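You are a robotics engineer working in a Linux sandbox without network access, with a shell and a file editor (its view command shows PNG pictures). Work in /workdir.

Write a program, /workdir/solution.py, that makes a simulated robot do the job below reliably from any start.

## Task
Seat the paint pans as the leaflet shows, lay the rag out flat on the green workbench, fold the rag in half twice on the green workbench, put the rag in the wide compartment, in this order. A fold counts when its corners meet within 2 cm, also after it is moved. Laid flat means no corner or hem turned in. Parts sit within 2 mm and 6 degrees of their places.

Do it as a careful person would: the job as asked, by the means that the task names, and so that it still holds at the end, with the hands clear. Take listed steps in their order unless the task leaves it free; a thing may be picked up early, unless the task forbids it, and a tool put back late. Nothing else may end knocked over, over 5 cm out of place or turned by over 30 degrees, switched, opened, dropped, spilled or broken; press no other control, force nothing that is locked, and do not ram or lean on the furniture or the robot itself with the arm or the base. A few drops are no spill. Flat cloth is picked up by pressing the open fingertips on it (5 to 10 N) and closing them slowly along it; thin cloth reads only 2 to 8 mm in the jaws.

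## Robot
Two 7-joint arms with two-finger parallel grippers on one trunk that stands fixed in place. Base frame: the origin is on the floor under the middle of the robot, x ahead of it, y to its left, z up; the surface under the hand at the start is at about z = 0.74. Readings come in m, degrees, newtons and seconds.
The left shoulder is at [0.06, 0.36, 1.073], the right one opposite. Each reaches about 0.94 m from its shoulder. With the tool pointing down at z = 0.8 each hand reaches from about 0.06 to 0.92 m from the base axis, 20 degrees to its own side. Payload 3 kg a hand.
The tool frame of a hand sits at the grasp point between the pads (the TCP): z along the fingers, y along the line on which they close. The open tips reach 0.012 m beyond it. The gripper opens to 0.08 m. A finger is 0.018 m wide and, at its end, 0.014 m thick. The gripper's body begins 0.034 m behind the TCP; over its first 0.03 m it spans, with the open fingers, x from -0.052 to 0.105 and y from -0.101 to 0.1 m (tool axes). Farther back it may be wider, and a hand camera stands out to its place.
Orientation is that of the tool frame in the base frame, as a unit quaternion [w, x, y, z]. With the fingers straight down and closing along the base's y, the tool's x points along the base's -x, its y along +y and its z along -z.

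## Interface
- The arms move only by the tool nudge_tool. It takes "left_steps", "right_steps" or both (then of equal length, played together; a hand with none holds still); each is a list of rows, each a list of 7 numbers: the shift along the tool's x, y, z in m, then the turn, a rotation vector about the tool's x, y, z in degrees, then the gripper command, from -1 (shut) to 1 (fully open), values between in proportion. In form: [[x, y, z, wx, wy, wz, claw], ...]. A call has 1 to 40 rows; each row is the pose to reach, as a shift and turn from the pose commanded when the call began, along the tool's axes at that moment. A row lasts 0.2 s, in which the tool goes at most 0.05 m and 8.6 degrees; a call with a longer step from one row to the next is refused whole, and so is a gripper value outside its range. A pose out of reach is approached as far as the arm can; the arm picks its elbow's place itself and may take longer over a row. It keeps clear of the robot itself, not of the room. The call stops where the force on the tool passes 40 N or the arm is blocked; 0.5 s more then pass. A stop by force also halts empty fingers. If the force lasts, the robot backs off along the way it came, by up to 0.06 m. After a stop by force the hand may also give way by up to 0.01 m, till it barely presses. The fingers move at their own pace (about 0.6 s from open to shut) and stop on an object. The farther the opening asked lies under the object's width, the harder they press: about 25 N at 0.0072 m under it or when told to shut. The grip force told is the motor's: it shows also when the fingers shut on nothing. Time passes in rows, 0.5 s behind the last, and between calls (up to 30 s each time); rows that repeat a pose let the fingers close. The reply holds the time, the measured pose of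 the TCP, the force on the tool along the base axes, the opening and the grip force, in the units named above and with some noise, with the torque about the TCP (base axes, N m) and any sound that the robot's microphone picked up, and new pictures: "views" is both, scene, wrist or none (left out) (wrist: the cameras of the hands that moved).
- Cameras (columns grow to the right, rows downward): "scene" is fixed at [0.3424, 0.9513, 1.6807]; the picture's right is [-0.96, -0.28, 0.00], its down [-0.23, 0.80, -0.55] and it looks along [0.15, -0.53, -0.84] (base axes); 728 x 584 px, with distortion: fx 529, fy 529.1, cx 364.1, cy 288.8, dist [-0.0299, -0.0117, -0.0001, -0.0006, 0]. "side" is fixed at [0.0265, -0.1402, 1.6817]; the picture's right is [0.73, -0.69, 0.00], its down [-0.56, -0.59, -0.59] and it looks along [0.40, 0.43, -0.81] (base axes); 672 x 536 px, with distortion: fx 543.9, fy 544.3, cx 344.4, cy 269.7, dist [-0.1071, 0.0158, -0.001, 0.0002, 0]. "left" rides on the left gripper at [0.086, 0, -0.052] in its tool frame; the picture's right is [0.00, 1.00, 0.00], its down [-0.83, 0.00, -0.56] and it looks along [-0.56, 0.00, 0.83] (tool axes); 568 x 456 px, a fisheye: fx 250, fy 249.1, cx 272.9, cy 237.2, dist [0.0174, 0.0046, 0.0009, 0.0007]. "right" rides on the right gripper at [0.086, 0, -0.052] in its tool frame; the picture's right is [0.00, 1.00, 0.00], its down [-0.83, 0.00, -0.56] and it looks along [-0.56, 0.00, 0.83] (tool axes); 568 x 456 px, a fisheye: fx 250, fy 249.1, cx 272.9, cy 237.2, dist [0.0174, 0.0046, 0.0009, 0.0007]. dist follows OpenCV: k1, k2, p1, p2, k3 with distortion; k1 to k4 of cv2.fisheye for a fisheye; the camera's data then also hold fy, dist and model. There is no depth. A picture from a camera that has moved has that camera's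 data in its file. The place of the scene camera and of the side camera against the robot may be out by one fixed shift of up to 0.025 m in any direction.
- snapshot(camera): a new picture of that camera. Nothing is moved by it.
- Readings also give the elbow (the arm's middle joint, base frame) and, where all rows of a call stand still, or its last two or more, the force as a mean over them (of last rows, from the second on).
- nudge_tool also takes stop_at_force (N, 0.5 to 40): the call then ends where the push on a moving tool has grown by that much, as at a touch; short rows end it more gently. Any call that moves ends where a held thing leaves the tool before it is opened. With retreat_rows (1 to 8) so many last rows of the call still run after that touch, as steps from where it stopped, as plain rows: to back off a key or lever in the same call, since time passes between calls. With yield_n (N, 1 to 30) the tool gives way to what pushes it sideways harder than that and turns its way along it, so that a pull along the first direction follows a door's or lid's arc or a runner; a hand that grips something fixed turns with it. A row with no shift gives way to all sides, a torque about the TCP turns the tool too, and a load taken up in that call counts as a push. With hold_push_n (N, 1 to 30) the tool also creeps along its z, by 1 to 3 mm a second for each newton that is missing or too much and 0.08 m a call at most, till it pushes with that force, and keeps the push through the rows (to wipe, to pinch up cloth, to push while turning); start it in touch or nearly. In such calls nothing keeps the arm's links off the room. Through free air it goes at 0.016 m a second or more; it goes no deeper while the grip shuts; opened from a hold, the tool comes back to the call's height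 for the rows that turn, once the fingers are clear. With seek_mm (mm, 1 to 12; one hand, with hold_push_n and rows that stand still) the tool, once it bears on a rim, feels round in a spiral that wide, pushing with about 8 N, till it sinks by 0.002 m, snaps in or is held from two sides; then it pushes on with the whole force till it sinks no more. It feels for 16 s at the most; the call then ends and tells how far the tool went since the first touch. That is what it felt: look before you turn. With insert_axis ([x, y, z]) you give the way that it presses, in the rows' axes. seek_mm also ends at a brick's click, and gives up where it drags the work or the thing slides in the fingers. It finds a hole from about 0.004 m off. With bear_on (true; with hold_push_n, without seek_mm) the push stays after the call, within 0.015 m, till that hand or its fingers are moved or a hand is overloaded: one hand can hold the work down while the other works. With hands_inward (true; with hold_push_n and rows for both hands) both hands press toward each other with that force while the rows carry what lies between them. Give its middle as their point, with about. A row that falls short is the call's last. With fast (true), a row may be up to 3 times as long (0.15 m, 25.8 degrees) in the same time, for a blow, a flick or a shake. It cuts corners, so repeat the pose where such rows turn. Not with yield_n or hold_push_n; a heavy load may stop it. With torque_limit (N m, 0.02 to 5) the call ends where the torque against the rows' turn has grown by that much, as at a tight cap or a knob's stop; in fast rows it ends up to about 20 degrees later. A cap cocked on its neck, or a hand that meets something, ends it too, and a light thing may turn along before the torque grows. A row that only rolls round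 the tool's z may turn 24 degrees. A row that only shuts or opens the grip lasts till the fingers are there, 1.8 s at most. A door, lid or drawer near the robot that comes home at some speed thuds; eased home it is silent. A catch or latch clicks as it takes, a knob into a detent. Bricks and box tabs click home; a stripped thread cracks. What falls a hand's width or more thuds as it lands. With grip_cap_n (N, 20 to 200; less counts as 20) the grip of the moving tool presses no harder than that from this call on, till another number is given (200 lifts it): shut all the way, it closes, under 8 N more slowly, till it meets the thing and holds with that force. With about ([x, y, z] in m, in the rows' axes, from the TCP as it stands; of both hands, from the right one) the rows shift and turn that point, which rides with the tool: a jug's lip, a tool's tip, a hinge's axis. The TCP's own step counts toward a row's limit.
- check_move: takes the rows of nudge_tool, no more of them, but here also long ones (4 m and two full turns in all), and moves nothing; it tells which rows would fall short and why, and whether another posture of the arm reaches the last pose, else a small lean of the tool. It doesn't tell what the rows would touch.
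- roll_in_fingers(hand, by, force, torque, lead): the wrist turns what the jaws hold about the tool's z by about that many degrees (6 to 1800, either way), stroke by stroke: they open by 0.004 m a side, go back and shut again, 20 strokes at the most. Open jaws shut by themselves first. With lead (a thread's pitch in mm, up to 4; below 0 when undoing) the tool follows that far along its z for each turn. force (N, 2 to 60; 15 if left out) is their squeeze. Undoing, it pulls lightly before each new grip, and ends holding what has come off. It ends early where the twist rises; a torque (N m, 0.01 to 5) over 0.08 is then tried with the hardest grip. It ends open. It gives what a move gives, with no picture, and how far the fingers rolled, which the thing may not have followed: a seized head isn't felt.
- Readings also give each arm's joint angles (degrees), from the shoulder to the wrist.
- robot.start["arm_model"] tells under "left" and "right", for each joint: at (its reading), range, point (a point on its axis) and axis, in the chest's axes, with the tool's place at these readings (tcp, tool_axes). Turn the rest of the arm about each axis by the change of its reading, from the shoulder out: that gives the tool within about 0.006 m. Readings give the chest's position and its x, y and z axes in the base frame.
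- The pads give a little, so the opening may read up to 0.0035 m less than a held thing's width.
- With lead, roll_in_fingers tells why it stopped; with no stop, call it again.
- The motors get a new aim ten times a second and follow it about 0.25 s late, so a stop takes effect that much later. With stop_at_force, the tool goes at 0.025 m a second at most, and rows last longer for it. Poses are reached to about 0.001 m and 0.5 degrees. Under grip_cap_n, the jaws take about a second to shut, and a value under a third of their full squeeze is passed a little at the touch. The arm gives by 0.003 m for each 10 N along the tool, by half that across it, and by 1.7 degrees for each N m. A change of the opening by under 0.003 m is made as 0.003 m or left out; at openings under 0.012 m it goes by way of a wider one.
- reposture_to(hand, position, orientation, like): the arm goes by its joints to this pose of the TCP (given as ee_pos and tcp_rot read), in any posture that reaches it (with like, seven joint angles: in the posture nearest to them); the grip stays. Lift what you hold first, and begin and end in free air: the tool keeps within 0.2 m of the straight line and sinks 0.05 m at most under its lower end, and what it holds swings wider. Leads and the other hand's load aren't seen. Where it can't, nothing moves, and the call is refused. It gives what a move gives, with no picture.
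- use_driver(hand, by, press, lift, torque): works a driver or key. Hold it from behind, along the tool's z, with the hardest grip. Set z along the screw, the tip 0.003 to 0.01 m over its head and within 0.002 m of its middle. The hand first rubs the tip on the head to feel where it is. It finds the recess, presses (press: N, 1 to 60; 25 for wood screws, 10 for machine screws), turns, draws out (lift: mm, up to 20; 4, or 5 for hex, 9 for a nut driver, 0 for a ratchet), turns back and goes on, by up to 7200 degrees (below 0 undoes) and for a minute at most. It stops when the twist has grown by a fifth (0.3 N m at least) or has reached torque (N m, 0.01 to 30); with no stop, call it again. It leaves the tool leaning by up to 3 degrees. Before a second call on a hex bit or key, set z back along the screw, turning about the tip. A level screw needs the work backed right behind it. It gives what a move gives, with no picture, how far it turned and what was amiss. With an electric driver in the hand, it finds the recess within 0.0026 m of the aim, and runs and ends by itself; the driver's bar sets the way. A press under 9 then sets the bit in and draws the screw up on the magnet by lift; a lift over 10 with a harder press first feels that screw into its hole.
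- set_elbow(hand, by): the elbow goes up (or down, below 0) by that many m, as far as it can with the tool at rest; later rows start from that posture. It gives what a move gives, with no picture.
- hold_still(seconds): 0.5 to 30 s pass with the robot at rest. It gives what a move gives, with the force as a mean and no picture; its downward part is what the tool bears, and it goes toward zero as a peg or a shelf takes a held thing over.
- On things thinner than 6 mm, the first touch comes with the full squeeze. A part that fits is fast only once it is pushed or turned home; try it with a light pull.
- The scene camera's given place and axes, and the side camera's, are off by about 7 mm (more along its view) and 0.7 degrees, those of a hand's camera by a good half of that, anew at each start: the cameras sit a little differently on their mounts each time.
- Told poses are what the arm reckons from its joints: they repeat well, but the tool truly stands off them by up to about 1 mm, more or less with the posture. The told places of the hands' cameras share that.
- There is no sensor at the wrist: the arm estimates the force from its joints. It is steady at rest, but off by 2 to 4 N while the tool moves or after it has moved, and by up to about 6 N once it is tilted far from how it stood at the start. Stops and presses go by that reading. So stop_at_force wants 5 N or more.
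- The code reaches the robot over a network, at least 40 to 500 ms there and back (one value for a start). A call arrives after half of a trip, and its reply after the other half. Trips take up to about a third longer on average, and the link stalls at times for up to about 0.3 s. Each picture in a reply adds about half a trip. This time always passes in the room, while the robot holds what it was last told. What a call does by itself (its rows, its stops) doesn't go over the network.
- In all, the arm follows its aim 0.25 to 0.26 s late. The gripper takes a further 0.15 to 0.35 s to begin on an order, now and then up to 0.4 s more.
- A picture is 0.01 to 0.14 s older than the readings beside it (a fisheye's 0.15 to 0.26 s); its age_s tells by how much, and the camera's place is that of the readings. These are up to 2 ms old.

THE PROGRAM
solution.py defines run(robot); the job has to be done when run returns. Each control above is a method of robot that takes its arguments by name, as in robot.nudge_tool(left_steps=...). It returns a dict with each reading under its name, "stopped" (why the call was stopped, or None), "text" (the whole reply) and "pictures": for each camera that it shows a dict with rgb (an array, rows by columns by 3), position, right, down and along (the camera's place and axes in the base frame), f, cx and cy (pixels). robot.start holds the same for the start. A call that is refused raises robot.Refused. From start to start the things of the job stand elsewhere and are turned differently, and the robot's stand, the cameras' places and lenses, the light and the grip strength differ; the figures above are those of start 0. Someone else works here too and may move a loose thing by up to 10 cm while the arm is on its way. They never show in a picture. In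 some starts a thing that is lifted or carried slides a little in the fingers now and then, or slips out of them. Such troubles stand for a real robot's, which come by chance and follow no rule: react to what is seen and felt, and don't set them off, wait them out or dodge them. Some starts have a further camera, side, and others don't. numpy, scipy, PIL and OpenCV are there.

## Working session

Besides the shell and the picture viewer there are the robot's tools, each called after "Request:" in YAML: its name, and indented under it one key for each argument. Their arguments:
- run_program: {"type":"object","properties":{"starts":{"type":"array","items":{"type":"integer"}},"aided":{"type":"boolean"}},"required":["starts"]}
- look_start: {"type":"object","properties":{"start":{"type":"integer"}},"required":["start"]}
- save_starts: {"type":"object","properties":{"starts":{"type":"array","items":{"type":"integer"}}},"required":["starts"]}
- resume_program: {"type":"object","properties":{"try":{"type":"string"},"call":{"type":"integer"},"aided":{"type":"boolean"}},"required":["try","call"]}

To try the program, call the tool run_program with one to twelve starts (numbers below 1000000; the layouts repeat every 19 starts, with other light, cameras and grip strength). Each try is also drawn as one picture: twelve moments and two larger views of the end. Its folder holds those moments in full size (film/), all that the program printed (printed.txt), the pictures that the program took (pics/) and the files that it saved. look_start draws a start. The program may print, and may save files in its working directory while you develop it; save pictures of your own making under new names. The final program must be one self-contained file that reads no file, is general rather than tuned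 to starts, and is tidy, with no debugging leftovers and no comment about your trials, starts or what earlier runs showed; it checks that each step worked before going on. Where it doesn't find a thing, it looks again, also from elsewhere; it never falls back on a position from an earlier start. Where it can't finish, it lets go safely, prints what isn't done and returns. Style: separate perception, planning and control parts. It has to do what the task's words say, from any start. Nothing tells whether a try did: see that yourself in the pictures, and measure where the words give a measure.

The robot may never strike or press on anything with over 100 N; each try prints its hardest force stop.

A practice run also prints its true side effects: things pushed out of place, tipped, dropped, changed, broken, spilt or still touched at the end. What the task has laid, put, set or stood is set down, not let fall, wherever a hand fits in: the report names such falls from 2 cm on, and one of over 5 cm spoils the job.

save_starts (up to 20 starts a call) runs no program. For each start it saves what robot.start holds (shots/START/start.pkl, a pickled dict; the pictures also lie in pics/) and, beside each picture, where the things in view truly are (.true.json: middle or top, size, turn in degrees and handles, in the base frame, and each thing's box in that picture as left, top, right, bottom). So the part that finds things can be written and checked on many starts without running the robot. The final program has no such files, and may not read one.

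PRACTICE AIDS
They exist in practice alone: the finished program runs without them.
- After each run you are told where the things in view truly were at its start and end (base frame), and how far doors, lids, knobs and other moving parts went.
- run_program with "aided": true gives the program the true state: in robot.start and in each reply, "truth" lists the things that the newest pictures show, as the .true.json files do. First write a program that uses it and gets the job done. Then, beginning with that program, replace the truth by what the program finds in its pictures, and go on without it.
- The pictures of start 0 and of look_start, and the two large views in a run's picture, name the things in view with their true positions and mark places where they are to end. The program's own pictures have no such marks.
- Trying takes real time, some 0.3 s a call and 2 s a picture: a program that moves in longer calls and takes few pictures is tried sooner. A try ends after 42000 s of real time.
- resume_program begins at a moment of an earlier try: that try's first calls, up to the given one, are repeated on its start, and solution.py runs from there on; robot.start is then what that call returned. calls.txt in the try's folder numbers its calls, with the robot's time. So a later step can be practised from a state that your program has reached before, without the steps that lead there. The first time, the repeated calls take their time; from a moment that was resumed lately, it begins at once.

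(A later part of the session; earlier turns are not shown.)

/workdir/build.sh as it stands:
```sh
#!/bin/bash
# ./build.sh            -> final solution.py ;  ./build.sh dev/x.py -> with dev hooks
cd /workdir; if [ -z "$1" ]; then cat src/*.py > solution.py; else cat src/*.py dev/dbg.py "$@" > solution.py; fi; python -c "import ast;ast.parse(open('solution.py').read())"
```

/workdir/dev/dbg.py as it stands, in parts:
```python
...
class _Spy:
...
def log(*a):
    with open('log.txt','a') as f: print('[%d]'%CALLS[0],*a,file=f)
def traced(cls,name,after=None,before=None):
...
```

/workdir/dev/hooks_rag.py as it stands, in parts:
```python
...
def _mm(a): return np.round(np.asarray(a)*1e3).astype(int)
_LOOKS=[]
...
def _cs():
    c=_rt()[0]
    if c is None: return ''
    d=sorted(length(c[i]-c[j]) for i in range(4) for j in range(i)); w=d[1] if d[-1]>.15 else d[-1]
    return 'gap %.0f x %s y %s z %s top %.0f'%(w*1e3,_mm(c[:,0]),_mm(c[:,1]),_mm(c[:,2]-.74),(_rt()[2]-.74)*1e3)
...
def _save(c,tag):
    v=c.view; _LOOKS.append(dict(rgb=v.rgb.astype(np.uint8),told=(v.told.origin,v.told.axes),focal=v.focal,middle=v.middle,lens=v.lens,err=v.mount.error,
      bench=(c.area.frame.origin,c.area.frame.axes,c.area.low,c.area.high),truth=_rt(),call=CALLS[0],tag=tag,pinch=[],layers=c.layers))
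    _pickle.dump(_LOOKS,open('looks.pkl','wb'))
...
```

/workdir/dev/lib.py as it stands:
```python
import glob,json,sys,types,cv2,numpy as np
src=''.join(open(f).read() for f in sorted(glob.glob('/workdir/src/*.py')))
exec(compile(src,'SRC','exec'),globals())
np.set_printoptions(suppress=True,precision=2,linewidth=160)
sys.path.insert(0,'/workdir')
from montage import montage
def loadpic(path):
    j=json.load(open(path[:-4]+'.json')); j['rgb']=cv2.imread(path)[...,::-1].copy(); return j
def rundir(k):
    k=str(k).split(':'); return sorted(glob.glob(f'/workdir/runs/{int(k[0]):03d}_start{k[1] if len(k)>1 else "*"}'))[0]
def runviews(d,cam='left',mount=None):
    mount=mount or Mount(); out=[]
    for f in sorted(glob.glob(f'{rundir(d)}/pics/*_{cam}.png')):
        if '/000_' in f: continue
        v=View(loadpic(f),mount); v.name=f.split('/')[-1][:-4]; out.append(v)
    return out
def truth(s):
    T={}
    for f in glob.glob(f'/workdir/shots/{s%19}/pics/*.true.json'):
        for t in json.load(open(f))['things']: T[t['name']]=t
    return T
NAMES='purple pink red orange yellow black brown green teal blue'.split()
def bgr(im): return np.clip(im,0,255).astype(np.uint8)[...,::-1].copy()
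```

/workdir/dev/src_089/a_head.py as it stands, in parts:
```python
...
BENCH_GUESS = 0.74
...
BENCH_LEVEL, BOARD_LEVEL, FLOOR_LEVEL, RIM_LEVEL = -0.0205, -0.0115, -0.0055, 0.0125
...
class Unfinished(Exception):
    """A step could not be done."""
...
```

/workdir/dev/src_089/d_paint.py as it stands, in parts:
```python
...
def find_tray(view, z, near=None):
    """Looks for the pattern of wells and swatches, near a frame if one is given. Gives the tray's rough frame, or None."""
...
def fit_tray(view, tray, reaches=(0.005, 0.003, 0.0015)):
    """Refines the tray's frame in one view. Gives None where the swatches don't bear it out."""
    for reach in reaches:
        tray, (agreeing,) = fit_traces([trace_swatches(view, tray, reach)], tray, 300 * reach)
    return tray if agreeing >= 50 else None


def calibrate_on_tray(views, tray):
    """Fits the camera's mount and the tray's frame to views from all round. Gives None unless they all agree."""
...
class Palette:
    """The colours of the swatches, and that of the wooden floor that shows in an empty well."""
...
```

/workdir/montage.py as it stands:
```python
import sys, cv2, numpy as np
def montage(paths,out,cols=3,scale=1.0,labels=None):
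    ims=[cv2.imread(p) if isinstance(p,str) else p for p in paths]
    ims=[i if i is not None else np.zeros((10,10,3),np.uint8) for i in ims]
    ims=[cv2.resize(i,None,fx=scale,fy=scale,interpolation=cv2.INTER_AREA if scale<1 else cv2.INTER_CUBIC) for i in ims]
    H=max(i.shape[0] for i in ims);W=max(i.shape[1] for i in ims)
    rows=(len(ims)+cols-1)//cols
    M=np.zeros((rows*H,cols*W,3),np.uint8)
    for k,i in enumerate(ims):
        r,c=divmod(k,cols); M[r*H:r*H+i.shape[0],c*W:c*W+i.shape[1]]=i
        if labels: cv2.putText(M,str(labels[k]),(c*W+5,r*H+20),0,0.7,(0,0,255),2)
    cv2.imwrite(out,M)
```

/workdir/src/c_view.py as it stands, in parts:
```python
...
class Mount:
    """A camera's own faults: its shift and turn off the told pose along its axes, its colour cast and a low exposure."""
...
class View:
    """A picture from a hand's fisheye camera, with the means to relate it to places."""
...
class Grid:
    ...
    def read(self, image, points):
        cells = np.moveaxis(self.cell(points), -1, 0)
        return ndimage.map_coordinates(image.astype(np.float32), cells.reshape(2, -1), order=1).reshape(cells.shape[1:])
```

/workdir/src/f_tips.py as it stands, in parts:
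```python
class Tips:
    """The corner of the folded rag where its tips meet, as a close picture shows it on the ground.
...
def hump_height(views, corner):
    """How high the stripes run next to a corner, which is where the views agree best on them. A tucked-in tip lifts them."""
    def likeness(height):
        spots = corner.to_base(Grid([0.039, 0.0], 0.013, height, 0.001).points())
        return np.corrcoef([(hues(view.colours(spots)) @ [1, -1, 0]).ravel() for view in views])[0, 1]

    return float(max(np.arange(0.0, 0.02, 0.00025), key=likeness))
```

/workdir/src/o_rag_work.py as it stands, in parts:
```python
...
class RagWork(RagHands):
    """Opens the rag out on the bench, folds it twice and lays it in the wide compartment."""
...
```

```bash
cd /workdir; cat > dev/full2.py <<'E'
_vt=RagWork.view_tips
def _vt2(s,pad,h):
    views,corner=_vt(s,pad,h); tag='close' if pad.area is not s.bench else 'padc'
    for v in views:
        class C: pass
        c=C(); c.view=v; c.area=s.bench; c.layers=0; _save(c,tag)
        _LOOKS[-1].update(corner=(corner.origin,corner.axes),diag=True)
    _pickle.dump(_LOOKS,open('looks.pkl','wb'))
    log('== tips',tag,_mm([Tips(v,corner).gap for v in views]),'hump %.1f'%(hump_height(views,corner)*1e3),_cs())
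    return views,corner
RagWork.view_tips=_vt2
_N=[0]; _NCAP=[3]; _lf=RagWork.lay_flat
def _lf2(s):
    _N[0]+=1
    if _N[0]>_NCAP[0]: raise Unfinished('dev cap')
    return _lf(s)
RagWork.lay_flat=_lf2
_lk0=RagWork.look
def _lk1(s,*a):
    if not a and s.arms.reading['clock']>1600: raise Unfinished('dev cap time')
    return _lk0(s,*a)
RagWork.look=_lk1
traced(PanWork,'locate_tray',lambda s,r: log('== TRAY t %.0f'%s.arms.reading['clock'],_mm(s.tray.origin),s.arms.mounts['left'].gains))
traced(PanWork,'survey',lambda s,r,*a: log('survey',a,sorted(s.pans),sorted(s.seated)))
traced(PanWork,'insert',lambda s,r,w,h: r or log('insert failed',w))
traced(PanWork,'seat_all',lambda s,r: log('== PANS t %.0f'%s.arms.reading['clock']))
_run=run
def run(robot):
    _run(_Spy(robot)); log('== DONE',_cs())
E
./build.sh dev/hooks_rag.py dev/full2.py; python -c "import solution"; cat /tmp/smoke.py | head -30
```

```text
exec(open('/workdir/dev/lib.py').read()); exec(open('/workdir/dev/ragdraw.py').read())
for k,idx in (('59:64',[21]),('81:113',[4]),('75:93',[]),('70:93',[15,16]),('88:131',[1,2,4,5,7,8]),('59:59',[4,11])):
    if not idx: continue
    Ls=looks(k)
    for i in idx:
        c=Cloth(Ls[i]['view'],Ls[i]['area']); print(k,i,is_flat(c,False),is_flat(c,True),len(turned_corners(c,True)))
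Cs=[Cloth(L['view'],L['area']) for L in looks('88:131') if L['layers']==1]
r=RagWork(None,Frame.level([.5,.4,.76],0)); it=cycle(Cs); acts=[]
r.look=lambda: next(it); r.tip_heights=lambda c,b: np.array([.01,0,0,0])
r.lay_anew=lambda *a: acts.append('L'); r.uncurl=lambda *a: acts.append('U'); r.turn_out=lambda *a: acts.append('T')
try:
    while True: r.lay_flat(); acts.append('|')
except Unfinished as e: print(''.join(acts),len(acts),e)
Ls=looks('87:132'); pad=Cloth(Ls[0]['view'],Ls[0]['area'],4,paleness); print('132 pad accepted:',has_shape(pad,HALF_SIDE,HALF_SIDE,.02))
vs=iter([Ls[1]['view'],Ls[2]['view']]); r.view_from=lambda p: next(vs); print(r.tip_gap(pad,135))
```

Request:
run_program:
  starts: [145,5012,5062,5025,5016,5064,5081,5037,5049,5099,5007,5040]
  aided: true

```text
start 145: the program ran to its end; ended at 1611 s after 820 calls; force stops 0; side effects: none; picture: runs/095_start145/film.png
truly, at the start (base frame, m): yellow paint pan middle [0.351, 0.723, 0.756], turned -44.0 degrees; orange paint pan middle [0.295, 0.648, 0.756], turned 3.0 degrees; red paint pan middle [0.358, 0.566, 0.756], turned 0.0 degrees; pink paint pan middle [0.295, 0.484, 0.756], turned 2.0 degrees; purple paint pan middle [0.254, 0.855, 0.747], turned 180.0 degrees; blue paint pan middle [0.373, 0.497, 0.756], turned 12.0 degrees; teal paint pan middle [0.356, 0.619, 0.756], turned -99.0 degrees; green paint pan middle [0.295, 0.566, 0.756], turned -1.0 degrees; brown paint pan middle [0.26, 0.717, 0.753], turned 37.0 degrees; black paint pan middle [0.328, 0.861, 0.756], turned 180.0 degrees; rag middle [0.463, 0.134, 0.766], its own corners [[0.511, 0.163, 0.745], [0.444, 0.236, 0.741], [0.508, 0.188, 0.777], [0.481, 0.026, 0.741]], 19% lying open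; green workbench top [0.657, 0.618, 0.74], turned 90.0 degrees; wide compartment top [0.527, 0.742, 0.755], turned 90.0 degrees
truly, at the end (base frame, m): yellow paint pan middle [0.583, 0.598, 0.762], turned -90.0 degrees; orange paint pan middle [0.583, 0.564, 0.762], turned -90.0 degrees; red paint pan middle [0.583, 0.53, 0.762], turned -91.0 degrees; pink paint pan middle [0.583, 0.495, 0.762], turned -90.0 degrees; purple paint pan middle [0.582, 0.461, 0.762], turned 90.0 degrees; blue paint pan middle [0.481, 0.598, 0.762], turned -91.0 degrees; teal paint pan middle [0.481, 0.564, 0.762], turned -90.0 degrees; green paint pan middle [0.48, 0.53, 0.762], turned -90.0 degrees; brown paint pan middle [0.481, 0.496, 0.762], turned -90.0 degrees; black paint pan middle [0.48, 0.461, 0.762], turned 90.0 degrees; rag middle [0.47, 0.119, 0.744], its own corners [[0.542, 0.194, 0.743], [0.542, 0.192, 0.741], [0.543, 0.193, 0.748], [0.516, 0.18, 0.745]], 26% lying open; green workbench top [0.657, 0.618, 0.74], turned 90.0 degrees; wide compartment top [0.527, 0.74, 0.755], turned 90.0 degrees
Setback: a corner of the folded rag is tucked in.
Not done: dev cap time.

start 5012: the program ran to its end; ended at 1627 s after 721 calls; force stops 0; side effects: none; picture: runs/095_start5012/film.png
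truly, at the start (base frame, m): yellow paint pan middle [0.405, 0.65, 0.756], turned 143.0 degrees; orange paint pan middle [0.345, 0.548, 0.756], turned 3.0 degrees; red paint pan middle [0.408, 0.466, 0.756], turned 0.0 degrees; pink paint pan middle [0.345, 0.384, 0.756], turned 2.0 degrees; purple paint pan middle [0.312, 0.725, 0.754], turned -93.0 degrees; blue paint pan middle [0.408, 0.384, 0.756], turned 3.0 degrees; teal paint pan middle [0.408, 0.58, 0.756], turned -31.0 degrees; green paint pan middle [0.306, 0.457, 0.752], turned -164.0 degrees; brown paint pan middle [0.345, 0.63, 0.756], turned 0.0 degrees; black paint pan middle [0.403, 0.737, 0.756], turned -3.0 degrees; rag middle [0.481, 0.051, 0.769], its own corners [[0.526, 0.065, 0.741], [0.455, 0.143, 0.757], [0.552, 0.076, 0.775], [0.469, -0.073, 0.741]], 19% lying open; green workbench top [0.707, 0.518, 0.74], turned 90.0 degrees; wide compartment top [0.577, 0.642, 0.755], turned 90.0 degrees; paint board middle [0.515, 0.548, 0.75], turned -90.0 degrees; sketch box middle [0.577, 0.548, 0.761], turned -90.0 degrees
truly, at the end (base frame, m): yellow paint pan middle [0.632, 0.499, 0.762], turned 90.0 degrees; orange paint pan middle [0.633, 0.465, 0.762], turned -90.0 degrees; red paint pan middle [0.633, 0.431, 0.762], turned -90.0 degrees; pink paint pan middle [0.632, 0.397, 0.762], turned -90.0 degrees; purple paint pan middle [0.633, 0.363, 0.762], turned -90.0 degrees; blue paint pan middle [0.531, 0.499, 0.762], turned -90.0 degrees; teal paint pan middle [0.531, 0.465, 0.762], turned -90.0 degrees; green paint pan middle [0.531, 0.431, 0.762], turned 91.0 degrees; brown paint pan middle [0.531, 0.397, 0.762], turned -90.0 degrees; black paint pan middle [0.53, 0.363, 0.762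], turned -90.0 degrees; rag middle [0.599, 0.049, 0.742], its own corners [[0.746, -0.107, 0.75], [0.754, 0.2, 0.743], [0.444, 0.207, 0.741], [0.452, -0.087, 0.748]], 98% lying open; green workbench top [0.707, 0.518, 0.74], turned 90.0 degrees; wide compartment top [0.577, 0.642, 0.755], turned 90.0 degrees; blue t-shirt middle [0.765, -0.329, 0.735], its own corners (two of the hem, then the upper outer ends) [[0.77, -0.248, 0.702], [0.788, -0.324, 0.701], [0.667, -0.345, 0.701], [0.838, -0.268, 0.703]], the middle of its top edge [0.713, -0.42, 0.702], 17% lying open; sketch box middle [0.577, 0.548, 0.761], turned -90.0 degrees; paint board middle [0.515, 0.548, 0.75], turned -90.0 degrees
Setback: the second fold is not true.
Setback: a corner of the folded rag is tucked in.
Not done: dev cap time.

start 5062: the program ran to its end; ended at 1624 s after 712 calls; force stops 1, the hardest at 55 N; side effects: none; picture: runs/095_start5062/film.png
truly, at the start (base frame, m): yellow paint pan middle [0.36, 0.608, 0.756], turned 86.0 degrees; orange paint pan middle [0.295, 0.498, 0.756], turned 3.0 degrees; red paint pan middle [0.358, 0.416, 0.756], turned 0.0 degrees; pink paint pan middle [0.295, 0.334, 0.756], turned 2.0 degrees; purple paint pan middle [0.261, 0.642, 0.754], turned 108.0 degrees; blue paint pan middle [0.358, 0.334, 0.756], turned 3.0 degrees; teal paint pan middle [0.362, 0.481, 0.756], turned 106.0 degrees; green paint pan middle [0.273, 0.419, 0.756], turned 75.0 degrees; brown paint pan middle [0.272, 0.567, 0.756], turned -100.0 degrees; black paint pan middle [0.294, 0.709, 0.756], turned -126.0 degrees; rag middle [0.52, -0.003, 0.766], its own corners [[0.584, 0.018, 0.749], [0.508, 0.092, 0.75], [0.579, 0.038, 0.804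], [0.539, -0.109, 0.741]], 20% lying open; green workbench top [0.657, 0.468, 0.74], turned 90.0 degrees; wide compartment top [0.527, 0.591, 0.755], turned 90.0 degrees
truly, at the end (base frame, m): yellow paint pan middle [0.584, 0.448, 0.762], turned -90.0 degrees; orange paint pan middle [0.583, 0.414, 0.762], turned -90.0 degrees; red paint pan middle [0.583, 0.38, 0.762], turned -90.0 degrees; pink paint pan middle [0.583, 0.346, 0.762], turned -90.0 degrees; purple paint pan middle [0.583, 0.312, 0.762], turned 90.0 degrees; blue paint pan middle [0.48, 0.448, 0.762], turned -90.0 degrees; teal paint pan middle [0.48, 0.414, 0.762], turned 90.0 degrees; green paint pan middle [0.481, 0.381, 0.762], turned -90.0 degrees; brown paint pan middle [0.482, 0.347, 0.762], turned -90.0 degrees; black paint pan middle [0.48, 0.312, 0.762], turned 90.0 degrees; rag middle [0.618, -0.05, 0.742], its own corners [[0.463, -0.209, 0.741], [0.773, -0.203, 0.741], [0.773, 0.111, 0.741], [0.461, 0.098, 0.749]], 98% lying open; green workbench top [0.657, 0.468, 0.74], turned 90.0 degrees; wide compartment top [0.527, 0.591, 0.755], turned 90.0 degrees; blue t-shirt middle [0.715, -0.379, 0.735], its own corners (two of the hem, then the upper outer ends) [[0.72, -0.298, 0.702], [0.738, -0.374, 0.701], [0.617, -0.395, 0.701], [0.788, -0.318, 0.703]], the middle of its top edge [0.662, -0.471, 0.702], 17% lying open; paint leaflet middle [0.8, 0.422, 0.873], turned -94.0 degrees
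Setback: a corner stands up that the second fold would tuck in.
Setback: the rag does not lie folded in the compartment.
Not done: dev cap time.

start 5025: the program ran to its end; ended at 1263 s after 641 calls; force stops 0; side effects: none; picture: runs/095_start5025/film.png
truly, at the start (base frame, m): yellow paint pan middle [0.358, 0.68, 0.756], turned 1.0 degrees; orange paint pan middle [0.351, 0.761, 0.756], turned -89.0 degrees; red paint pan middle [0.358, 0.516, 0.756], turned 0.0 degrees; pink paint pan middle [0.295, 0.434, 0.756], turned 2.0 degrees; purple paint pan middle [0.261, 0.806, 0.753], turned -17.0 degrees; blue paint pan middle [0.358, 0.434, 0.756], turned 3.0 degrees; teal paint pan middle [0.343, 0.617, 0.756], turned -92.0 degrees; green paint pan middle [0.294, 0.5, 0.756], turned 37.0 degrees; brown paint pan middle [0.295, 0.68, 0.756], turned 0.0 degrees; black paint pan middle [0.358, 0.817, 0.756], turned -84.0 degrees; rag middle [0.504, 0.161, 0.765], its own corners [[0.563, 0.161, 0.755], [0.488, 0.246, 0.756], [0.531, 0.177, 0.814], [0.497, 0.041, 0.741]], 22% lying open; green workbench top [0.657, 0.568, 0.74], turned 90.0 degrees; wide compartment top [0.527, 0.691, 0.755], turned 90.0 degrees
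truly, at the end (base frame, m): yellow paint pan middle [0.583, 0.549, 0.762], turned -91.0 degrees; orange paint pan middle [0.583, 0.515, 0.762], turned -90.0 degrees; red paint pan middle [0.584, 0.48, 0.762], turned -90.0 degrees; pink paint pan middle [0.584, 0.446, 0.762], turned -90.0 degrees; purple paint pan middle [0.583, 0.412, 0.762], turned -90.0 degrees; blue paint pan middle [0.481, 0.549, 0.762], turned -90.0 degrees; teal paint pan middle [0.482, 0.514, 0.762], turned -90.0 degrees; green paint pan middle [0.481, 0.481, 0.762], turned -90.0 degrees; brown paint pan middle [0.482, 0.447, 0.762], turned -90.0 degrees; black paint pan middle [0.481, 0.413, 0.762], turned -90.0 degrees; rag middle [0.533, 0.698, 0.759], its own corners [[0.451, 0.758, 0.761], [0.451, 0.763, 0.756], [0.452, 0.764, 0.757], [0.449, 0.761, 0.759]], 27% lying open; green workbench top [0.657, 0.568, 0.74], turned 90.0 degrees; wide compartment top [0.527, 0.691, 0.755], turned 90.0 degrees; paint board middle [0.465, 0.598, 0.75], turned -90.0 degrees; sketch box middle [0.527, 0.598, 0.761], turned -90.0 degrees
The pans are seated, and the rag lies folded in the wide compartment.

start 5016: the program ran to its end; ended at 267 s after 124 calls; force stops 0; side effects: none; picture: runs/095_start5016/film.png
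truly, at the start (base frame, m): yellow paint pan middle [0.408, 0.63, 0.756], turned 1.0 degrees; orange paint pan middle [0.345, 0.548, 0.756], turned 3.0 degrees; red paint pan middle [0.401, 0.475, 0.756], turned 6.0 degrees; pink paint pan middle [0.329, 0.401, 0.756], turned 2.0 degrees; purple paint pan middle [0.328, 0.757, 0.756], turned 31.0 degrees; blue paint pan middle [0.397, 0.383, 0.756], turned 150.0 degrees; teal paint pan middle [0.408, 0.548, 0.756], turned -3.0 degrees; green paint pan middle [0.321, 0.486, 0.756], turned 91.0 degrees; brown paint pan middle [0.306, 0.652, 0.751], turned -179.0 degrees; black paint pan middle [0.417, 0.722, 0.756], turned -11.0 degrees; rag middle [0.475, 0.019, 0.766], its own corners [[0.517, 0.039, 0.741], [0.443, 0.127, 0.742], [0.529, 0.08, 0.78], [0.473, -0.075, 0.741]], 19% lying open; green workbench top [0.707, 0.518, 0.74], turned 90.0 degrees; wide compartment top [0.577, 0.642, 0.755], turned 90.0 degrees; paint board middle [0.515, 0.548, 0.75], turned -90.0 degrees; sketch box middle [0.577, 0.548, 0.761], turned -90.0 degrees; paint leaflet middle [0.845, 0.514, 0.873], turned -91.0 degrees
truly, at the end (base frame, m): yellow paint pan middle [0.327, 0.375, 0.756], turned 178.0 degrees; orange paint pan middle [0.633, 0.466, 0.762], turned -90.0 degrees; red paint pan middle [0.633, 0.431, 0.762], turned -90.0 degrees; pink paint pan middle [0.633, 0.397, 0.762], turned -90.0 degrees; purple paint pan middle [0.633, 0.363, 0.762], turned -91.0 degrees; blue paint pan middle [0.397, 0.383, 0.756], turned 150.0 degrees; teal paint pan middle [0.408, 0.548, 0.756], turned -3.0 degrees; green paint pan middle [0.321, 0.486, 0.756], turned 91.0 degrees; brown paint pan middle [0.305, 0.652, 0.751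], turned -180.0 degrees; black paint pan middle [0.417, 0.722, 0.756], turned -11.0 degrees; rag middle [0.475, 0.019, 0.766], its own corners [[0.517, 0.039, 0.741], [0.443, 0.127, 0.742], [0.529, 0.08, 0.78], [0.473, -0.075, 0.741]], 19% lying open; green workbench top [0.707, 0.518, 0.74], turned 90.0 degrees; wide compartment top [0.577, 0.642, 0.755], turned 90.0 degrees; paint board middle [0.515, 0.548, 0.75], turned -90.0 degrees; sketch box middle [0.577, 0.548, 0.761], turned -90.0 degrees; blue t-shirt middle [0.765, -0.329, 0.735], its own corners (two of the hem, then the upper outer ends) [[0.77, -0.248, 0.702], [0.788, -0.324, 0.701], [0.667, -0.345, 0.701], [0.838, -0.268, 0.703]], the middle of its top edge [0.713, -0.42, 0.702], 17% lying open
Not done: the tray of the paint set was lost from sight. The rag has not been laid out, folded or stowed.

start 5064: the program ran to its end; ended at 1640 s after 667 calls; force stops 0; side effects: none; picture: runs/095_start5064/film.png
truly, at the start (base frame, m): yellow paint pan middle [0.408, 0.63, 0.756], turned 1.0 degrees; orange paint pan middle [0.308, 0.547, 0.753], turned -102.0 degrees; red paint pan middle [0.408, 0.495, 0.756], turned 73.0 degrees; pink paint pan middle [0.345, 0.384, 0.756], turned 2.0 degrees; purple paint pan middle [0.322, 0.702, 0.756], turned 107.0 degrees; blue paint pan middle [0.408, 0.384, 0.756], turned 3.0 degrees; teal paint pan middle [0.414, 0.562, 0.756], turned 133.0 degrees; green paint pan middle [0.329, 0.48, 0.756], turned 100.0 degrees; brown paint pan middle [0.326, 0.618, 0.756], turned 142.0 degrees; black paint pan middle [0.379, 0.737, 0.756], turned 177.0 degrees; rag middle [0.507, 0.028, 0.766], its own corners [[0.549, 0.032, 0.741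], [0.5, 0.139, 0.743], [0.57, 0.082, 0.806], [0.477, -0.115, 0.741]], 23% lying open; green workbench top [0.707, 0.518, 0.74], turned 90.0 degrees; wide compartment top [0.577, 0.641, 0.755], turned 90.0 degrees; paint board middle [0.515, 0.548, 0.75], turned -90.0 degrees; sketch box middle [0.577, 0.548, 0.761], turned -90.0 degrees
truly, at the end (base frame, m): yellow paint pan middle [0.633, 0.498, 0.762], turned -90.0 degrees; orange paint pan middle [0.632, 0.464, 0.762], turned 90.0 degrees; red paint pan middle [0.633, 0.43, 0.762], turned 90.0 degrees; pink paint pan middle [0.632, 0.396, 0.762], turned -90.0 degrees; purple paint pan middle [0.632, 0.362, 0.762], turned 90.0 degrees; blue paint pan middle [0.53, 0.498, 0.762], turned -90.0 degrees; teal paint pan middle [0.53, 0.464, 0.762], turned 89.0 degrees; green paint pan middle [0.53, 0.43, 0.762], turned 90.0 degrees; brown paint pan middle [0.53, 0.396, 0.762], turned 90.0 degrees; black paint pan middle [0.53, 0.363, 0.762], turned 90.0 degrees; rag middle [0.491, 0.011, 0.749], its own corners [[0.406, -0.148, 0.741], [0.625, -0.012, 0.741], [0.421, 0.167, 0.744], [0.43, 0.109, 0.743]], 54% lying open; green workbench top [0.707, 0.518, 0.74], turned 90.0 degrees; wide compartment top [0.577, 0.641, 0.755], turned 90.0 degrees; blue t-shirt middle [0.765, -0.329, 0.735], its own corners (two of the hem, then the upper outer ends) [[0.77, -0.248, 0.702], [0.788, -0.324, 0.701], [0.667, -0.345, 0.701], [0.838, -0.268, 0.703]], the middle of its top edge [0.712, -0.421, 0.702], 17% lying open; sketch box middle [0.576, 0.547, 0.761], turned -90.0 degrees
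Setback: the rag is in the compartment, but its corners do not meet.
Not done: dev cap time.

start 5081: the program ran to its end; ended at 905 s after 448 calls; force stops 0; side effects: none; picture: runs/095_start5081/film.png
truly, at the start (base frame, m): yellow paint pan middle [0.36, 0.608, 0.756], turned 86.0 degrees; orange paint pan middle [0.295, 0.498, 0.756], turned 3.0 degrees; red paint pan middle [0.358, 0.416, 0.756], turned 0.0 degrees; pink paint pan middle [0.295, 0.334, 0.756], turned 2.0 degrees; purple paint pan middle [0.261, 0.642, 0.754], turned 108.0 degrees; blue paint pan middle [0.358, 0.334, 0.756], turned 3.0 degrees; teal paint pan middle [0.362, 0.481, 0.756], turned 106.0 degrees; green paint pan middle [0.273, 0.419, 0.756], turned 75.0 degrees; brown paint pan middle [0.272, 0.567, 0.756], turned -100.0 degrees; black paint pan middle [0.294, 0.709, 0.756], turned -126.0 degrees; rag middle [0.52, -0.003, 0.766], its own corners [[0.584, 0.018, 0.749], [0.508, 0.092, 0.75], [0.579, 0.038, 0.804], [0.539, -0.109, 0.741]], 20% lying open; green workbench top [0.657, 0.468, 0.74], turned 90.0 degrees; wide compartment top [0.527, 0.592, 0.755], turned 90.0 degrees
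truly, at the end (base frame, m): yellow paint pan middle [0.583, 0.45, 0.762], turned -90.0 degrees; orange paint pan middle [0.582, 0.415, 0.762], turned -90.0 degrees; red paint pan middle [0.583, 0.382, 0.762], turned -90.0 degrees; pink paint pan middle [0.582, 0.347, 0.762], turned -90.0 degrees; purple paint pan middle [0.582, 0.314, 0.762], turned -90.0 degrees; blue paint pan middle [0.481, 0.45, 0.762], turned -90.0 degrees; teal paint pan middle [0.481, 0.415, 0.762], turned 90.0 degrees; green paint pan middle [0.481, 0.381, 0.762], turned -90.0 degrees; brown paint pan middle [0.481, 0.347, 0.762], turned -91.0 degrees; black paint pan middle [0.481, 0.313, 0.762], turned 90.0 degrees; rag middle [0.536, 0.6, 0.759], its own corners [[0.449, 0.66, 0.758], [0.449, 0.654, 0.767], [0.447, 0.652, 0.767], [0.45, 0.659, 0.756]], 26% lying open; green workbench top [0.657, 0.468, 0.74], turned 90.0 degrees; wide compartment top [0.527, 0.592, 0.755], turned 90.0 degrees; paint board middle [0.465, 0.498, 0.75], turned -90.0 degrees; sketch box middle [0.527, 0.498, 0.761], turned -90.0 degrees; paint leaflet middle [0.797, 0.424, 0.873], turned -95.0 degrees
Setback: a corner stands up that the second fold would tuck in.
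The pans are seated, and the rag lies folded in the wide compartment.

start 5037: the program ran to its end; ended at 1799 s after 1022 calls; force stops 0; side effects: none; picture: runs/095_start5037/film.png
truly, at the start (base frame, m): yellow paint pan middle [0.408, 0.63, 0.756], turned 1.0 degrees; orange paint pan middle [0.317, 0.537, 0.755], turned -81.0 degrees; red paint pan middle [0.415, 0.492, 0.756], turned 101.0 degrees; pink paint pan middle [0.312, 0.392, 0.754], turned -71.0 degrees; purple paint pan middle [0.308, 0.742, 0.753], turned -102.0 degrees; blue paint pan middle [0.408, 0.384, 0.756], turned 3.0 degrees; teal paint pan middle [0.408, 0.548, 0.756], turned -3.0 degrees; green paint pan middle [0.323, 0.456, 0.756], turned 42.0 degrees; brown paint pan middle [0.321, 0.612, 0.756], turned -33.0 degrees; black paint pan middle [0.408, 0.712, 0.756], turned -2.0 degrees; rag middle [0.469, 0.021, 0.766], its own corners [[0.504, 0.051, 0.754], [0.444, 0.113, 0.758], [0.506, 0.076, 0.799], [0.457, -0.073, 0.741]], 20% lying open; green workbench top [0.707, 0.518, 0.74], turned 90.0 degrees; wide compartment top [0.577, 0.641, 0.755], turned 90.0 degrees
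truly, at the end (base frame, m): yellow paint pan middle [0.632, 0.498, 0.762], turned -90.0 degrees; orange paint pan middle [0.562, 0.586, 0.762], turned 180.0 degrees; red paint pan middle [0.632, 0.431, 0.762], turned 90.0 degrees; pink paint pan middle [0.632, 0.396, 0.762], turned 90.0 degrees; purple paint pan middle [0.632, 0.362, 0.762], turned 90.0 degrees; blue paint pan middle [0.531, 0.498, 0.762], turned -90.0 degrees; teal paint pan middle [0.563, 0.641, 0.762], turned -1.0 degrees; green paint pan middle [0.53, 0.43, 0.762], turned -91.0 degrees; brown paint pan middle [0.53, 0.396, 0.762], turned -90.0 degrees; black paint pan middle [0.531, 0.362, 0.762], turned -90.0 degrees; rag middle [0.469, 0.021, 0.766], its own corners [[0.504, 0.051, 0.754], [0.444, 0.113, 0.758], [0.506, 0.076, 0.799], [0.457, -0.073, 0.741]], 20% lying open; green workbench top [0.707, 0.518, 0.74], turned 90.0 degrees; wide compartment top [0.577, 0.641, 0.755], turned 90.0 degrees; sketch box middle [0.577, 0.547, 0.761], turned -90.0 degrees; paint leaflet middle [0.846, 0.477, 0.873], turned -92.0 degrees; paint board middle [0.515, 0.548, 0.75], turned -90.0 degrees
Not done: 2 of the pans are not seated. The rag has not been laid out, folded or stowed.

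start 5049: the program ran to its end; ended at 748 s after 357 calls; force stops 0; side effects: none; picture: runs/095_start5049/film.png
truly, at the start (base frame, m): yellow paint pan middle [0.351, 0.71, 0.756], turned 91.0 degrees; orange paint pan middle [0.293, 0.787, 0.756], turned -102.0 degrees; red paint pan middle [0.358, 0.577, 0.756], turned 90.0 degrees; pink paint pan middle [0.295, 0.484, 0.756], turned 2.0 degrees; purple paint pan middle [0.259, 0.86, 0.753], turned 108.0 degrees; blue paint pan middle [0.358, 0.484, 0.756], turned 3.0 degrees; teal paint pan middle [0.358, 0.648, 0.756], turned -3.0 degrees; green paint pan middle [0.258, 0.567, 0.753], turned 57.0 degrees; brown paint pan middle [0.295, 0.73, 0.756], turned 0.0 degrees; black paint pan middle [0.368, 0.83, 0.756], turned 96.0 degrees; rag middle [0.469, 0.101, 0.763], its own corners [[0.512, 0.124, 0.741], [0.423, 0.209, 0.752], [0.482, 0.105, 0.788], [0.483, -0.026, 0.741]], 25% lying open; green workbench top [0.657, 0.618, 0.74], turned 90.0 degrees; wide compartment top [0.527, 0.742, 0.755], turned 90.0 degrees; paint board middle [0.465, 0.648, 0.75], turned -90.0 degrees; sketch box middle [0.527, 0.648, 0.761], turned -90.0 degrees; blue t-shirt middle [0.715, -0.229, 0.735], its own corners (two of the hem, then the upper outer ends) [[0.72, -0.148, 0.702], [0.738, -0.224, 0.701], [0.617, -0.245, 0.701], [0.788, -0.168, 0.703]], the middle of its top edge [0.662, -0.32, 0.702], 17% lying open
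truly, at the end (base frame, m): yellow paint pan middle [0.583, 0.598, 0.762], turned 91.0 degrees; orange paint pan middle [0.583, 0.565, 0.762], turned -90.0 degrees; red paint pan middle [0.582, 0.53, 0.762], turned 90.0 degrees; pink paint pan middle [0.581, 0.496, 0.762], turned -90.0 degrees; purple paint pan middle [0.582, 0.462, 0.762], turned 90.0 degrees; blue paint pan middle [0.48, 0.598, 0.762], turned -90.0 degrees; teal paint pan middle [0.48, 0.564, 0.762], turned -90.0 degrees; green paint pan middle [0.48, 0.53, 0.762], turned -90.0 degrees; brown paint pan middle [0.48, 0.497, 0.762], turned -90.0 degrees; black paint pan middle [0.48, 0.462, 0.762], turned -90.0 degrees; rag middle [0.533, 0.75, 0.759], its own corners [[0.451, 0.815, 0.762], [0.449, 0.815, 0.757], [0.445, 0.801, 0.759], [0.45, 0.812, 0.756]], 27% lying open; green workbench top [0.657, 0.618, 0.74], turned 90.0 degrees; wide compartment top [0.526, 0.741, 0.755], turned 90.0 degrees; paint board middle [0.465, 0.648, 0.75], turned -90.0 degrees; sketch box middle [0.526, 0.647, 0.761], turned -90.0 degrees
The pans are seated, and the rag lies folded in the wide compartment.

start 5099: the program ran to its end; ended at 1091 s after 448 calls; force stops 0; side effects: none; picture: runs/095_start5099/film.png
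truly, at the start (base frame, m): yellow paint pan middle [0.404, 0.643, 0.756], turned 103.0 degrees; orange paint pan middle [0.351, 0.557, 0.756], turned -175.0 degrees; red paint pan middle [0.408, 0.466, 0.756], turned 0.0 degrees; pink paint pan middle [0.345, 0.384, 0.756], turned 2.0 degrees; purple paint pan middle [0.323, 0.745, 0.756], turned 81.0 degrees; blue paint pan middle [0.408, 0.384, 0.756], turned 3.0 degrees; teal paint pan middle [0.408, 0.548, 0.756], turned -3.0 degrees; green paint pan middle [0.345, 0.466, 0.756], turned -1.0 degrees; brown paint pan middle [0.314, 0.685, 0.754], turned -35.0 degrees; black paint pan middle [0.336, 0.614, 0.756], turned -92.0 degrees; rag middle [0.537, 0.063, 0.766], its own corners [[0.587, 0.079, 0.743], [0.516, 0.135, 0.741], [0.585, 0.131, 0.791], [0.545, -0.049, 0.741]], 20% lying open; green workbench top [0.707, 0.518, 0.74], turned 90.0 degrees; wide compartment top [0.577, 0.641, 0.755], turned 90.0 degrees; paint board middle [0.515, 0.548, 0.75], turned -90.0 degrees; sketch box middle [0.577, 0.548, 0.761], turned -90.0 degrees
truly, at the end (base frame, m): yellow paint pan middle [0.636, 0.499, 0.762], turned 90.0 degrees; orange paint pan middle [0.636, 0.464, 0.762], turned 91.0 degrees; red paint pan middle [0.636, 0.431, 0.762], turned -89.0 degrees; pink paint pan middle [0.637, 0.397, 0.762], turned -89.0 degrees; purple paint pan middle [0.636, 0.363, 0.762], turned 91.0 degrees; blue paint pan middle [0.533, 0.498, 0.762], turned -89.0 degrees; teal paint pan middle [0.533, 0.464, 0.762], turned -89.0 degrees; green paint pan middle [0.534, 0.43, 0.762], turned -90.0 degrees; brown paint pan middle [0.534, 0.396, 0.762], turned -90.0 degrees; black paint pan middle [0.534, 0.361, 0.762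], turned -89.0 degrees; rag middle [0.583, 0.641, 0.759], its own corners [[0.507, 0.711, 0.758], [0.5, 0.705, 0.767], [0.505, 0.707, 0.767], [0.504, 0.71, 0.756]], 26% lying open; green workbench top [0.707, 0.518, 0.74], turned 90.0 degrees; wide compartment top [0.578, 0.641, 0.755], turned 91.0 degrees; paint board middle [0.515, 0.548, 0.75], turned -90.0 degrees; sketch box middle [0.579, 0.547, 0.761], turned -89.0 degrees
Setback: a corner stands up that the second fold would tuck in.
The pans are seated, and the rag lies folded in the wide compartment.

start 5007: the program ran to its end; ended at 1493 s after 619 calls; force stops 0; side effects: none; picture: runs/095_start5007/film.png
truly, at the start (base frame, m): yellow paint pan middle [0.408, 0.63, 0.756], turned 1.0 degrees; orange paint pan middle [0.308, 0.547, 0.753], turned -102.0 degrees; red paint pan middle [0.408, 0.495, 0.756], turned 73.0 degrees; pink paint pan middle [0.345, 0.384, 0.756], turned 2.0 degrees; purple paint pan middle [0.322, 0.702, 0.756], turned 107.0 degrees; blue paint pan middle [0.408, 0.384, 0.756], turned 3.0 degrees; teal paint pan middle [0.414, 0.562, 0.756], turned 133.0 degrees; green paint pan middle [0.329, 0.48, 0.756], turned 100.0 degrees; brown paint pan middle [0.326, 0.618, 0.756], turned 142.0 degrees; black paint pan middle [0.379, 0.737, 0.756], turned 177.0 degrees; rag middle [0.507, 0.028, 0.766], its own corners [[0.549, 0.032, 0.741], [0.5, 0.139, 0.743], [0.57, 0.082, 0.806], [0.477, -0.115, 0.741]], 23% lying open; green workbench top [0.707, 0.518, 0.74], turned 90.0 degrees; wide compartment top [0.577, 0.641, 0.755], turned 90.0 degrees
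truly, at the end (base frame, m): yellow paint pan middle [0.631, 0.498, 0.762], turned -91.0 degrees; orange paint pan middle [0.631, 0.463, 0.762], turned 90.0 degrees; red paint pan middle [0.631, 0.43, 0.762], turned 90.0 degrees; pink paint pan middle [0.632, 0.395, 0.762], turned -91.0 degrees; purple paint pan middle [0.631, 0.361, 0.762], turned 90.0 degrees; blue paint pan middle [0.53, 0.497, 0.762], turned -90.0 degrees; teal paint pan middle [0.529, 0.463, 0.762], turned 90.0 degrees; green paint pan middle [0.529, 0.429, 0.762], turned 90.0 degrees; brown paint pan middle [0.529, 0.397, 0.762], turned 90.0 degrees; black paint pan middle [0.529, 0.362, 0.762], turned 89.0 degrees; rag middle [0.586, 0.64, 0.759], its own corners [[0.505, 0.706, 0.758], [0.506, 0.71, 0.759], [0.506, 0.706, 0.764], [0.507, 0.706, 0.756]], 26% lying open; green workbench top [0.707, 0.518, 0.74], turned 90.0 degrees; wide compartment top [0.576, 0.64, 0.755], turned 90.0 degrees; paint board middle [0.515, 0.548, 0.75], turned -90.0 degrees; sketch box middle [0.576, 0.547, 0.761], turned -90.0 degrees; paint leaflet middle [0.848, 0.458, 0.873], turned -93.0 degrees
Setback: the corners of the folded rag do not meet.
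Setback: the first fold is not true.
The pans are seated, and the rag lies folded in the wide compartment.

start 5040: the program ran to its end; ended at 1200 s after 560 calls; force stops 0; side effects: none; picture: runs/095_start5040/film.png
truly, at the start (base frame, m): yellow paint pan middle [0.408, 0.73, 0.756], turned 1.0 degrees; orange paint pan middle [0.361, 0.651, 0.756], turned -3.0 degrees; red paint pan middle [0.408, 0.566, 0.756], turned 0.0 degrees; pink paint pan middle [0.307, 0.489, 0.753], turned 128.0 degrees; purple paint pan middle [0.335, 0.851, 0.756], turned -179.0 degrees; blue paint pan middle [0.408, 0.484, 0.756], turned 3.0 degrees; teal paint pan middle [0.408, 0.648, 0.756], turned -3.0 degrees; green paint pan middle [0.345, 0.566, 0.756], turned -1.0 degrees; brown paint pan middle [0.311, 0.763, 0.753], turned -22.0 degrees; black paint pan middle [0.409, 0.859, 0.756], turned -35.0 degrees; rag middle [0.544, 0.139, 0.765], its own corners [[0.593, 0.138, 0.741], [0.554, 0.255, 0.754], [0.568, 0.145, 0.792], [0.53, 0.005, 0.741]], 23% lying open; green workbench top [0.707, 0.618, 0.74], turned 90.0 degrees; wide compartment top [0.577, 0.742, 0.755], turned 90.0 degrees
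truly, at the end (base frame, m): yellow paint pan middle [0.633, 0.599, 0.762], turned -91.0 degrees; orange paint pan middle [0.633, 0.564, 0.762], turned -90.0 degrees; red paint pan middle [0.632, 0.531, 0.762], turned -90.0 degrees; pink paint pan middle [0.633, 0.496, 0.762], turned -90.0 degrees; purple paint pan middle [0.633, 0.462, 0.762], turned 90.0 degrees; blue paint pan middle [0.532, 0.599, 0.762], turned -90.0 degrees; teal paint pan middle [0.532, 0.564, 0.762], turned -90.0 degrees; green paint pan middle [0.532, 0.53, 0.762], turned -90.0 degrees; brown paint pan middle [0.53, 0.497, 0.762], turned -90.0 degrees; black paint pan middle [0.531, 0.462, 0.762], turned 90.0 degrees; rag middle [0.583, 0.747, 0.759], its own corners [[0.5, 0.809, 0.757], [0.5, 0.813, 0.756], [0.496, 0.8, 0.761], [0.505, 0.812, 0.758]], 27% lying open; green workbench top [0.707, 0.618, 0.74], turned 90.0 degrees; wide compartment top [0.577, 0.741, 0.755], turned 90.0 degrees; paint board middle [0.515, 0.648, 0.75], turned -90.0 degrees; sketch box middle [0.577, 0.648, 0.761], turned -90.0 degrees
Setback: the corners of the folded rag do not meet.
The pans are seated, and the rag lies folded in the wide compartment.
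```

```bash
cd /workdir; ./build.sh; cat runs/095_start5016/log.txt | cut -c1-170; ls runs/095_start5016/pics/*left.png | wc -l; head -50 runs/095_start5037/log.txt | cut -c1-150; grep -h -E "== (TRAY|PANS)" runs/095_*/log.txt | cut -c1-80; grep -E "tips|FORCE" runs/095_*/log.txt | sed 's/runs.095_start//;s/.log.txt//' | cut -c1-62
```

```text
[11] == TRAY t 24 [546 431 761] [0.98 1.   1.03]
[17] survey () [0, 1, 2, 3, 4, 5, 6, 7, 8, 9] []
[123]    SOUND heard: thud
[124] == DONE gap 105 x [517 443 529 473] y [ 39 127  80 -75] z [ 1  2 40  1] top 63
33
[11] == TRAY t 26 [546 431 760] [0.96 1.   1.06]
[15] UNWIND left [-9.0, -5.3, 0.7, 152.1, -0.1, 33.2, -8.3]
[19] survey () [0, 1, 2, 3, 4, 5, 6, 7, 8, 9] []
[86]    stopped: in row 5 (left hand): the held thing left the tool; the commanded pose is now the 
[92] survey (2,) [2, 3, 4, 5, 6, 7, 8, 9] [0, 1]
[231]    stopped: in row 1 (left hand): the held thing left the tool; the commanded pose is now the 
[231] insert failed 5
[237] survey (5,) [5, 6, 7, 9] [0, 1, 2, 4]
[301] survey (8,) [3, 8, 9] [0, 1, 2, 4, 5, 6, 7]
[412] UNWIND left [-6.6, -5.4, -1.8, 151.9, -0.5, 33.8, -8.5]
[489]    stopped: in row 2 (left hand): the held thing left the tool; the commanded pose is now the 
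[504] survey (3,) [3, 8] [0, 1, 2, 4, 5, 6, 7, 9]
[1010] UNWIND left [-7.3, -6.0, -1.2, 152.0, 0.0, 34.0, -68.3]
[1022] == DONE gap 83 x [504 444 506 457] y [ 51 113  76 -73] z [14 18 59  1] top 59
[11] == TRAY t 23 [497 531 761] [1.8  1.76 1.79]
[217] == PANS t 319
[11] == TRAY t 24 [548 431 760] [1.06 1.   0.97]
[196] == PANS t 316
[11] == TRAY t 20 [547 431 761] [0.92 1.09 1.27]
[200] == PANS t 282
[11] == TRAY t 24 [546 431 761] [0.98 1.   1.03]
[11] == TRAY t 22 [497 480 761] [1.07 1.   0.98]
[480] == PANS t 844
[11] == TRAY t 26 [546 431 760] [0.96 1.   1.06]
[11] == TRAY t 21 [547 531 761] [1.02 1.   0.98]
[247] == PANS t 378
[11] == TRAY t 23 [496 530 761] [1.16 1.12 1.12]
[227] == PANS t 367
[11] == TRAY t 24 [497 381 761] [1.14 1.   0.94]
[208] == PANS t 331
[606] == PANS t 1312
[11] == TRAY t 23 [546 431 760] [0.97 1.   1.05]
[200] == PANS t 322
[609] == PANS t 1456
[11] == TRAY t 22 [497 381 760] [1. 1. 1.]
[228] == PANS t 340
[11] == TRAY t 25 [547 431 761] [1.03 1.   0.98]
[200] == PANS t 380
145:[816] == tips padc [8 1] hump 10.2 gap 30 x [542 542 543 5
5007:[344] == tips padc [31 23] hump 8.0 gap 26 x [408 405 417
5007:[589] == tips padc [12  5] hump 6.8 gap 11 x [410 412 412
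5007:[618] == tips close [13  7] hump 5.2 gap 8 x [505 506 506
5012:[516] == tips padc [12  0] hump 8.8 gap 19 x [546 545 542
5025:[611] == tips padc [11  7] hump 7.2 gap 7 x [412 410 409 
5025:[640] == tips close [10  7] hump 6.8 gap 7 x [451 451 452
5040:[418] == tips padc [38 24] hump 6.8 gap 24 x [411 423 420
5040:[532] == tips padc [17 15] hump 7.0 gap 12 x [408 411 408
5040:[559] == tips close [18 14] hump 8.2 gap 15 x [500 500 49
5049:[328] == tips padc [8 1] hump 6.2 gap 14 x [543 541 530 5
5049:[356] == tips close [ 9 17] hump 4.2 gap 16 x [451 449 44
5062:[558] == tips padc [25 11] hump 4.8 gap 15 x [417 411 408
5062:[688]    FORCE nudge_tool {'grip_cap_n': 60, 'hold_push_n
5064:[561] == tips padc [18  7] hump 6.5 gap 28 x [542 525 544
5064:[587] == tips close [53 14] hump 11.2 gap 22 x [508 518 5
5081:[417] == tips padc [9 5] hump 7.2 gap 9 x [408 409 411 41
5081:[447] == tips close [17 12] hump 4.2 gap 13 x [449 449 44
5099:[420] == tips padc [22  8] hump 4.0 gap 17 x [547 540 541
5099:[447] == tips close [17  7] hump 3.8 gap 13 x [507 500 50
```

```bash
cd /workdir; cat >> dev/lib.py <<'E'
def picfiles(k): return sorted(glob.glob(rundir(k)+'/pics/*_left.png'),key=lambda f:int(f.split('/')[-1].split('_')[0]))[1:]
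def picno(f): return int(f.split('/')[-1].split('_')[0])
def calib(k):
    fs=picfiles(k); m=Mount(); V=[View(loadpic(f),m) for f in fs[:5]]
    r=find_tray(V[0],BENCH_GUESS-BENCH_LEVEL); tray=calibrate_on_tray(V,fit_tray(V[0],r,(0.005,0.003)))
    return fs,m,tray,tray and Palette(V[1:],tray)
E
python - <<'E'
exec(open('/workdir/dev/lib.py').read())
fs=picfiles('95:5016')[-6:]
montage(fs,'v/a.png',3,1,[picno(f) for f in fs])
E
```

```text
(no output)
```

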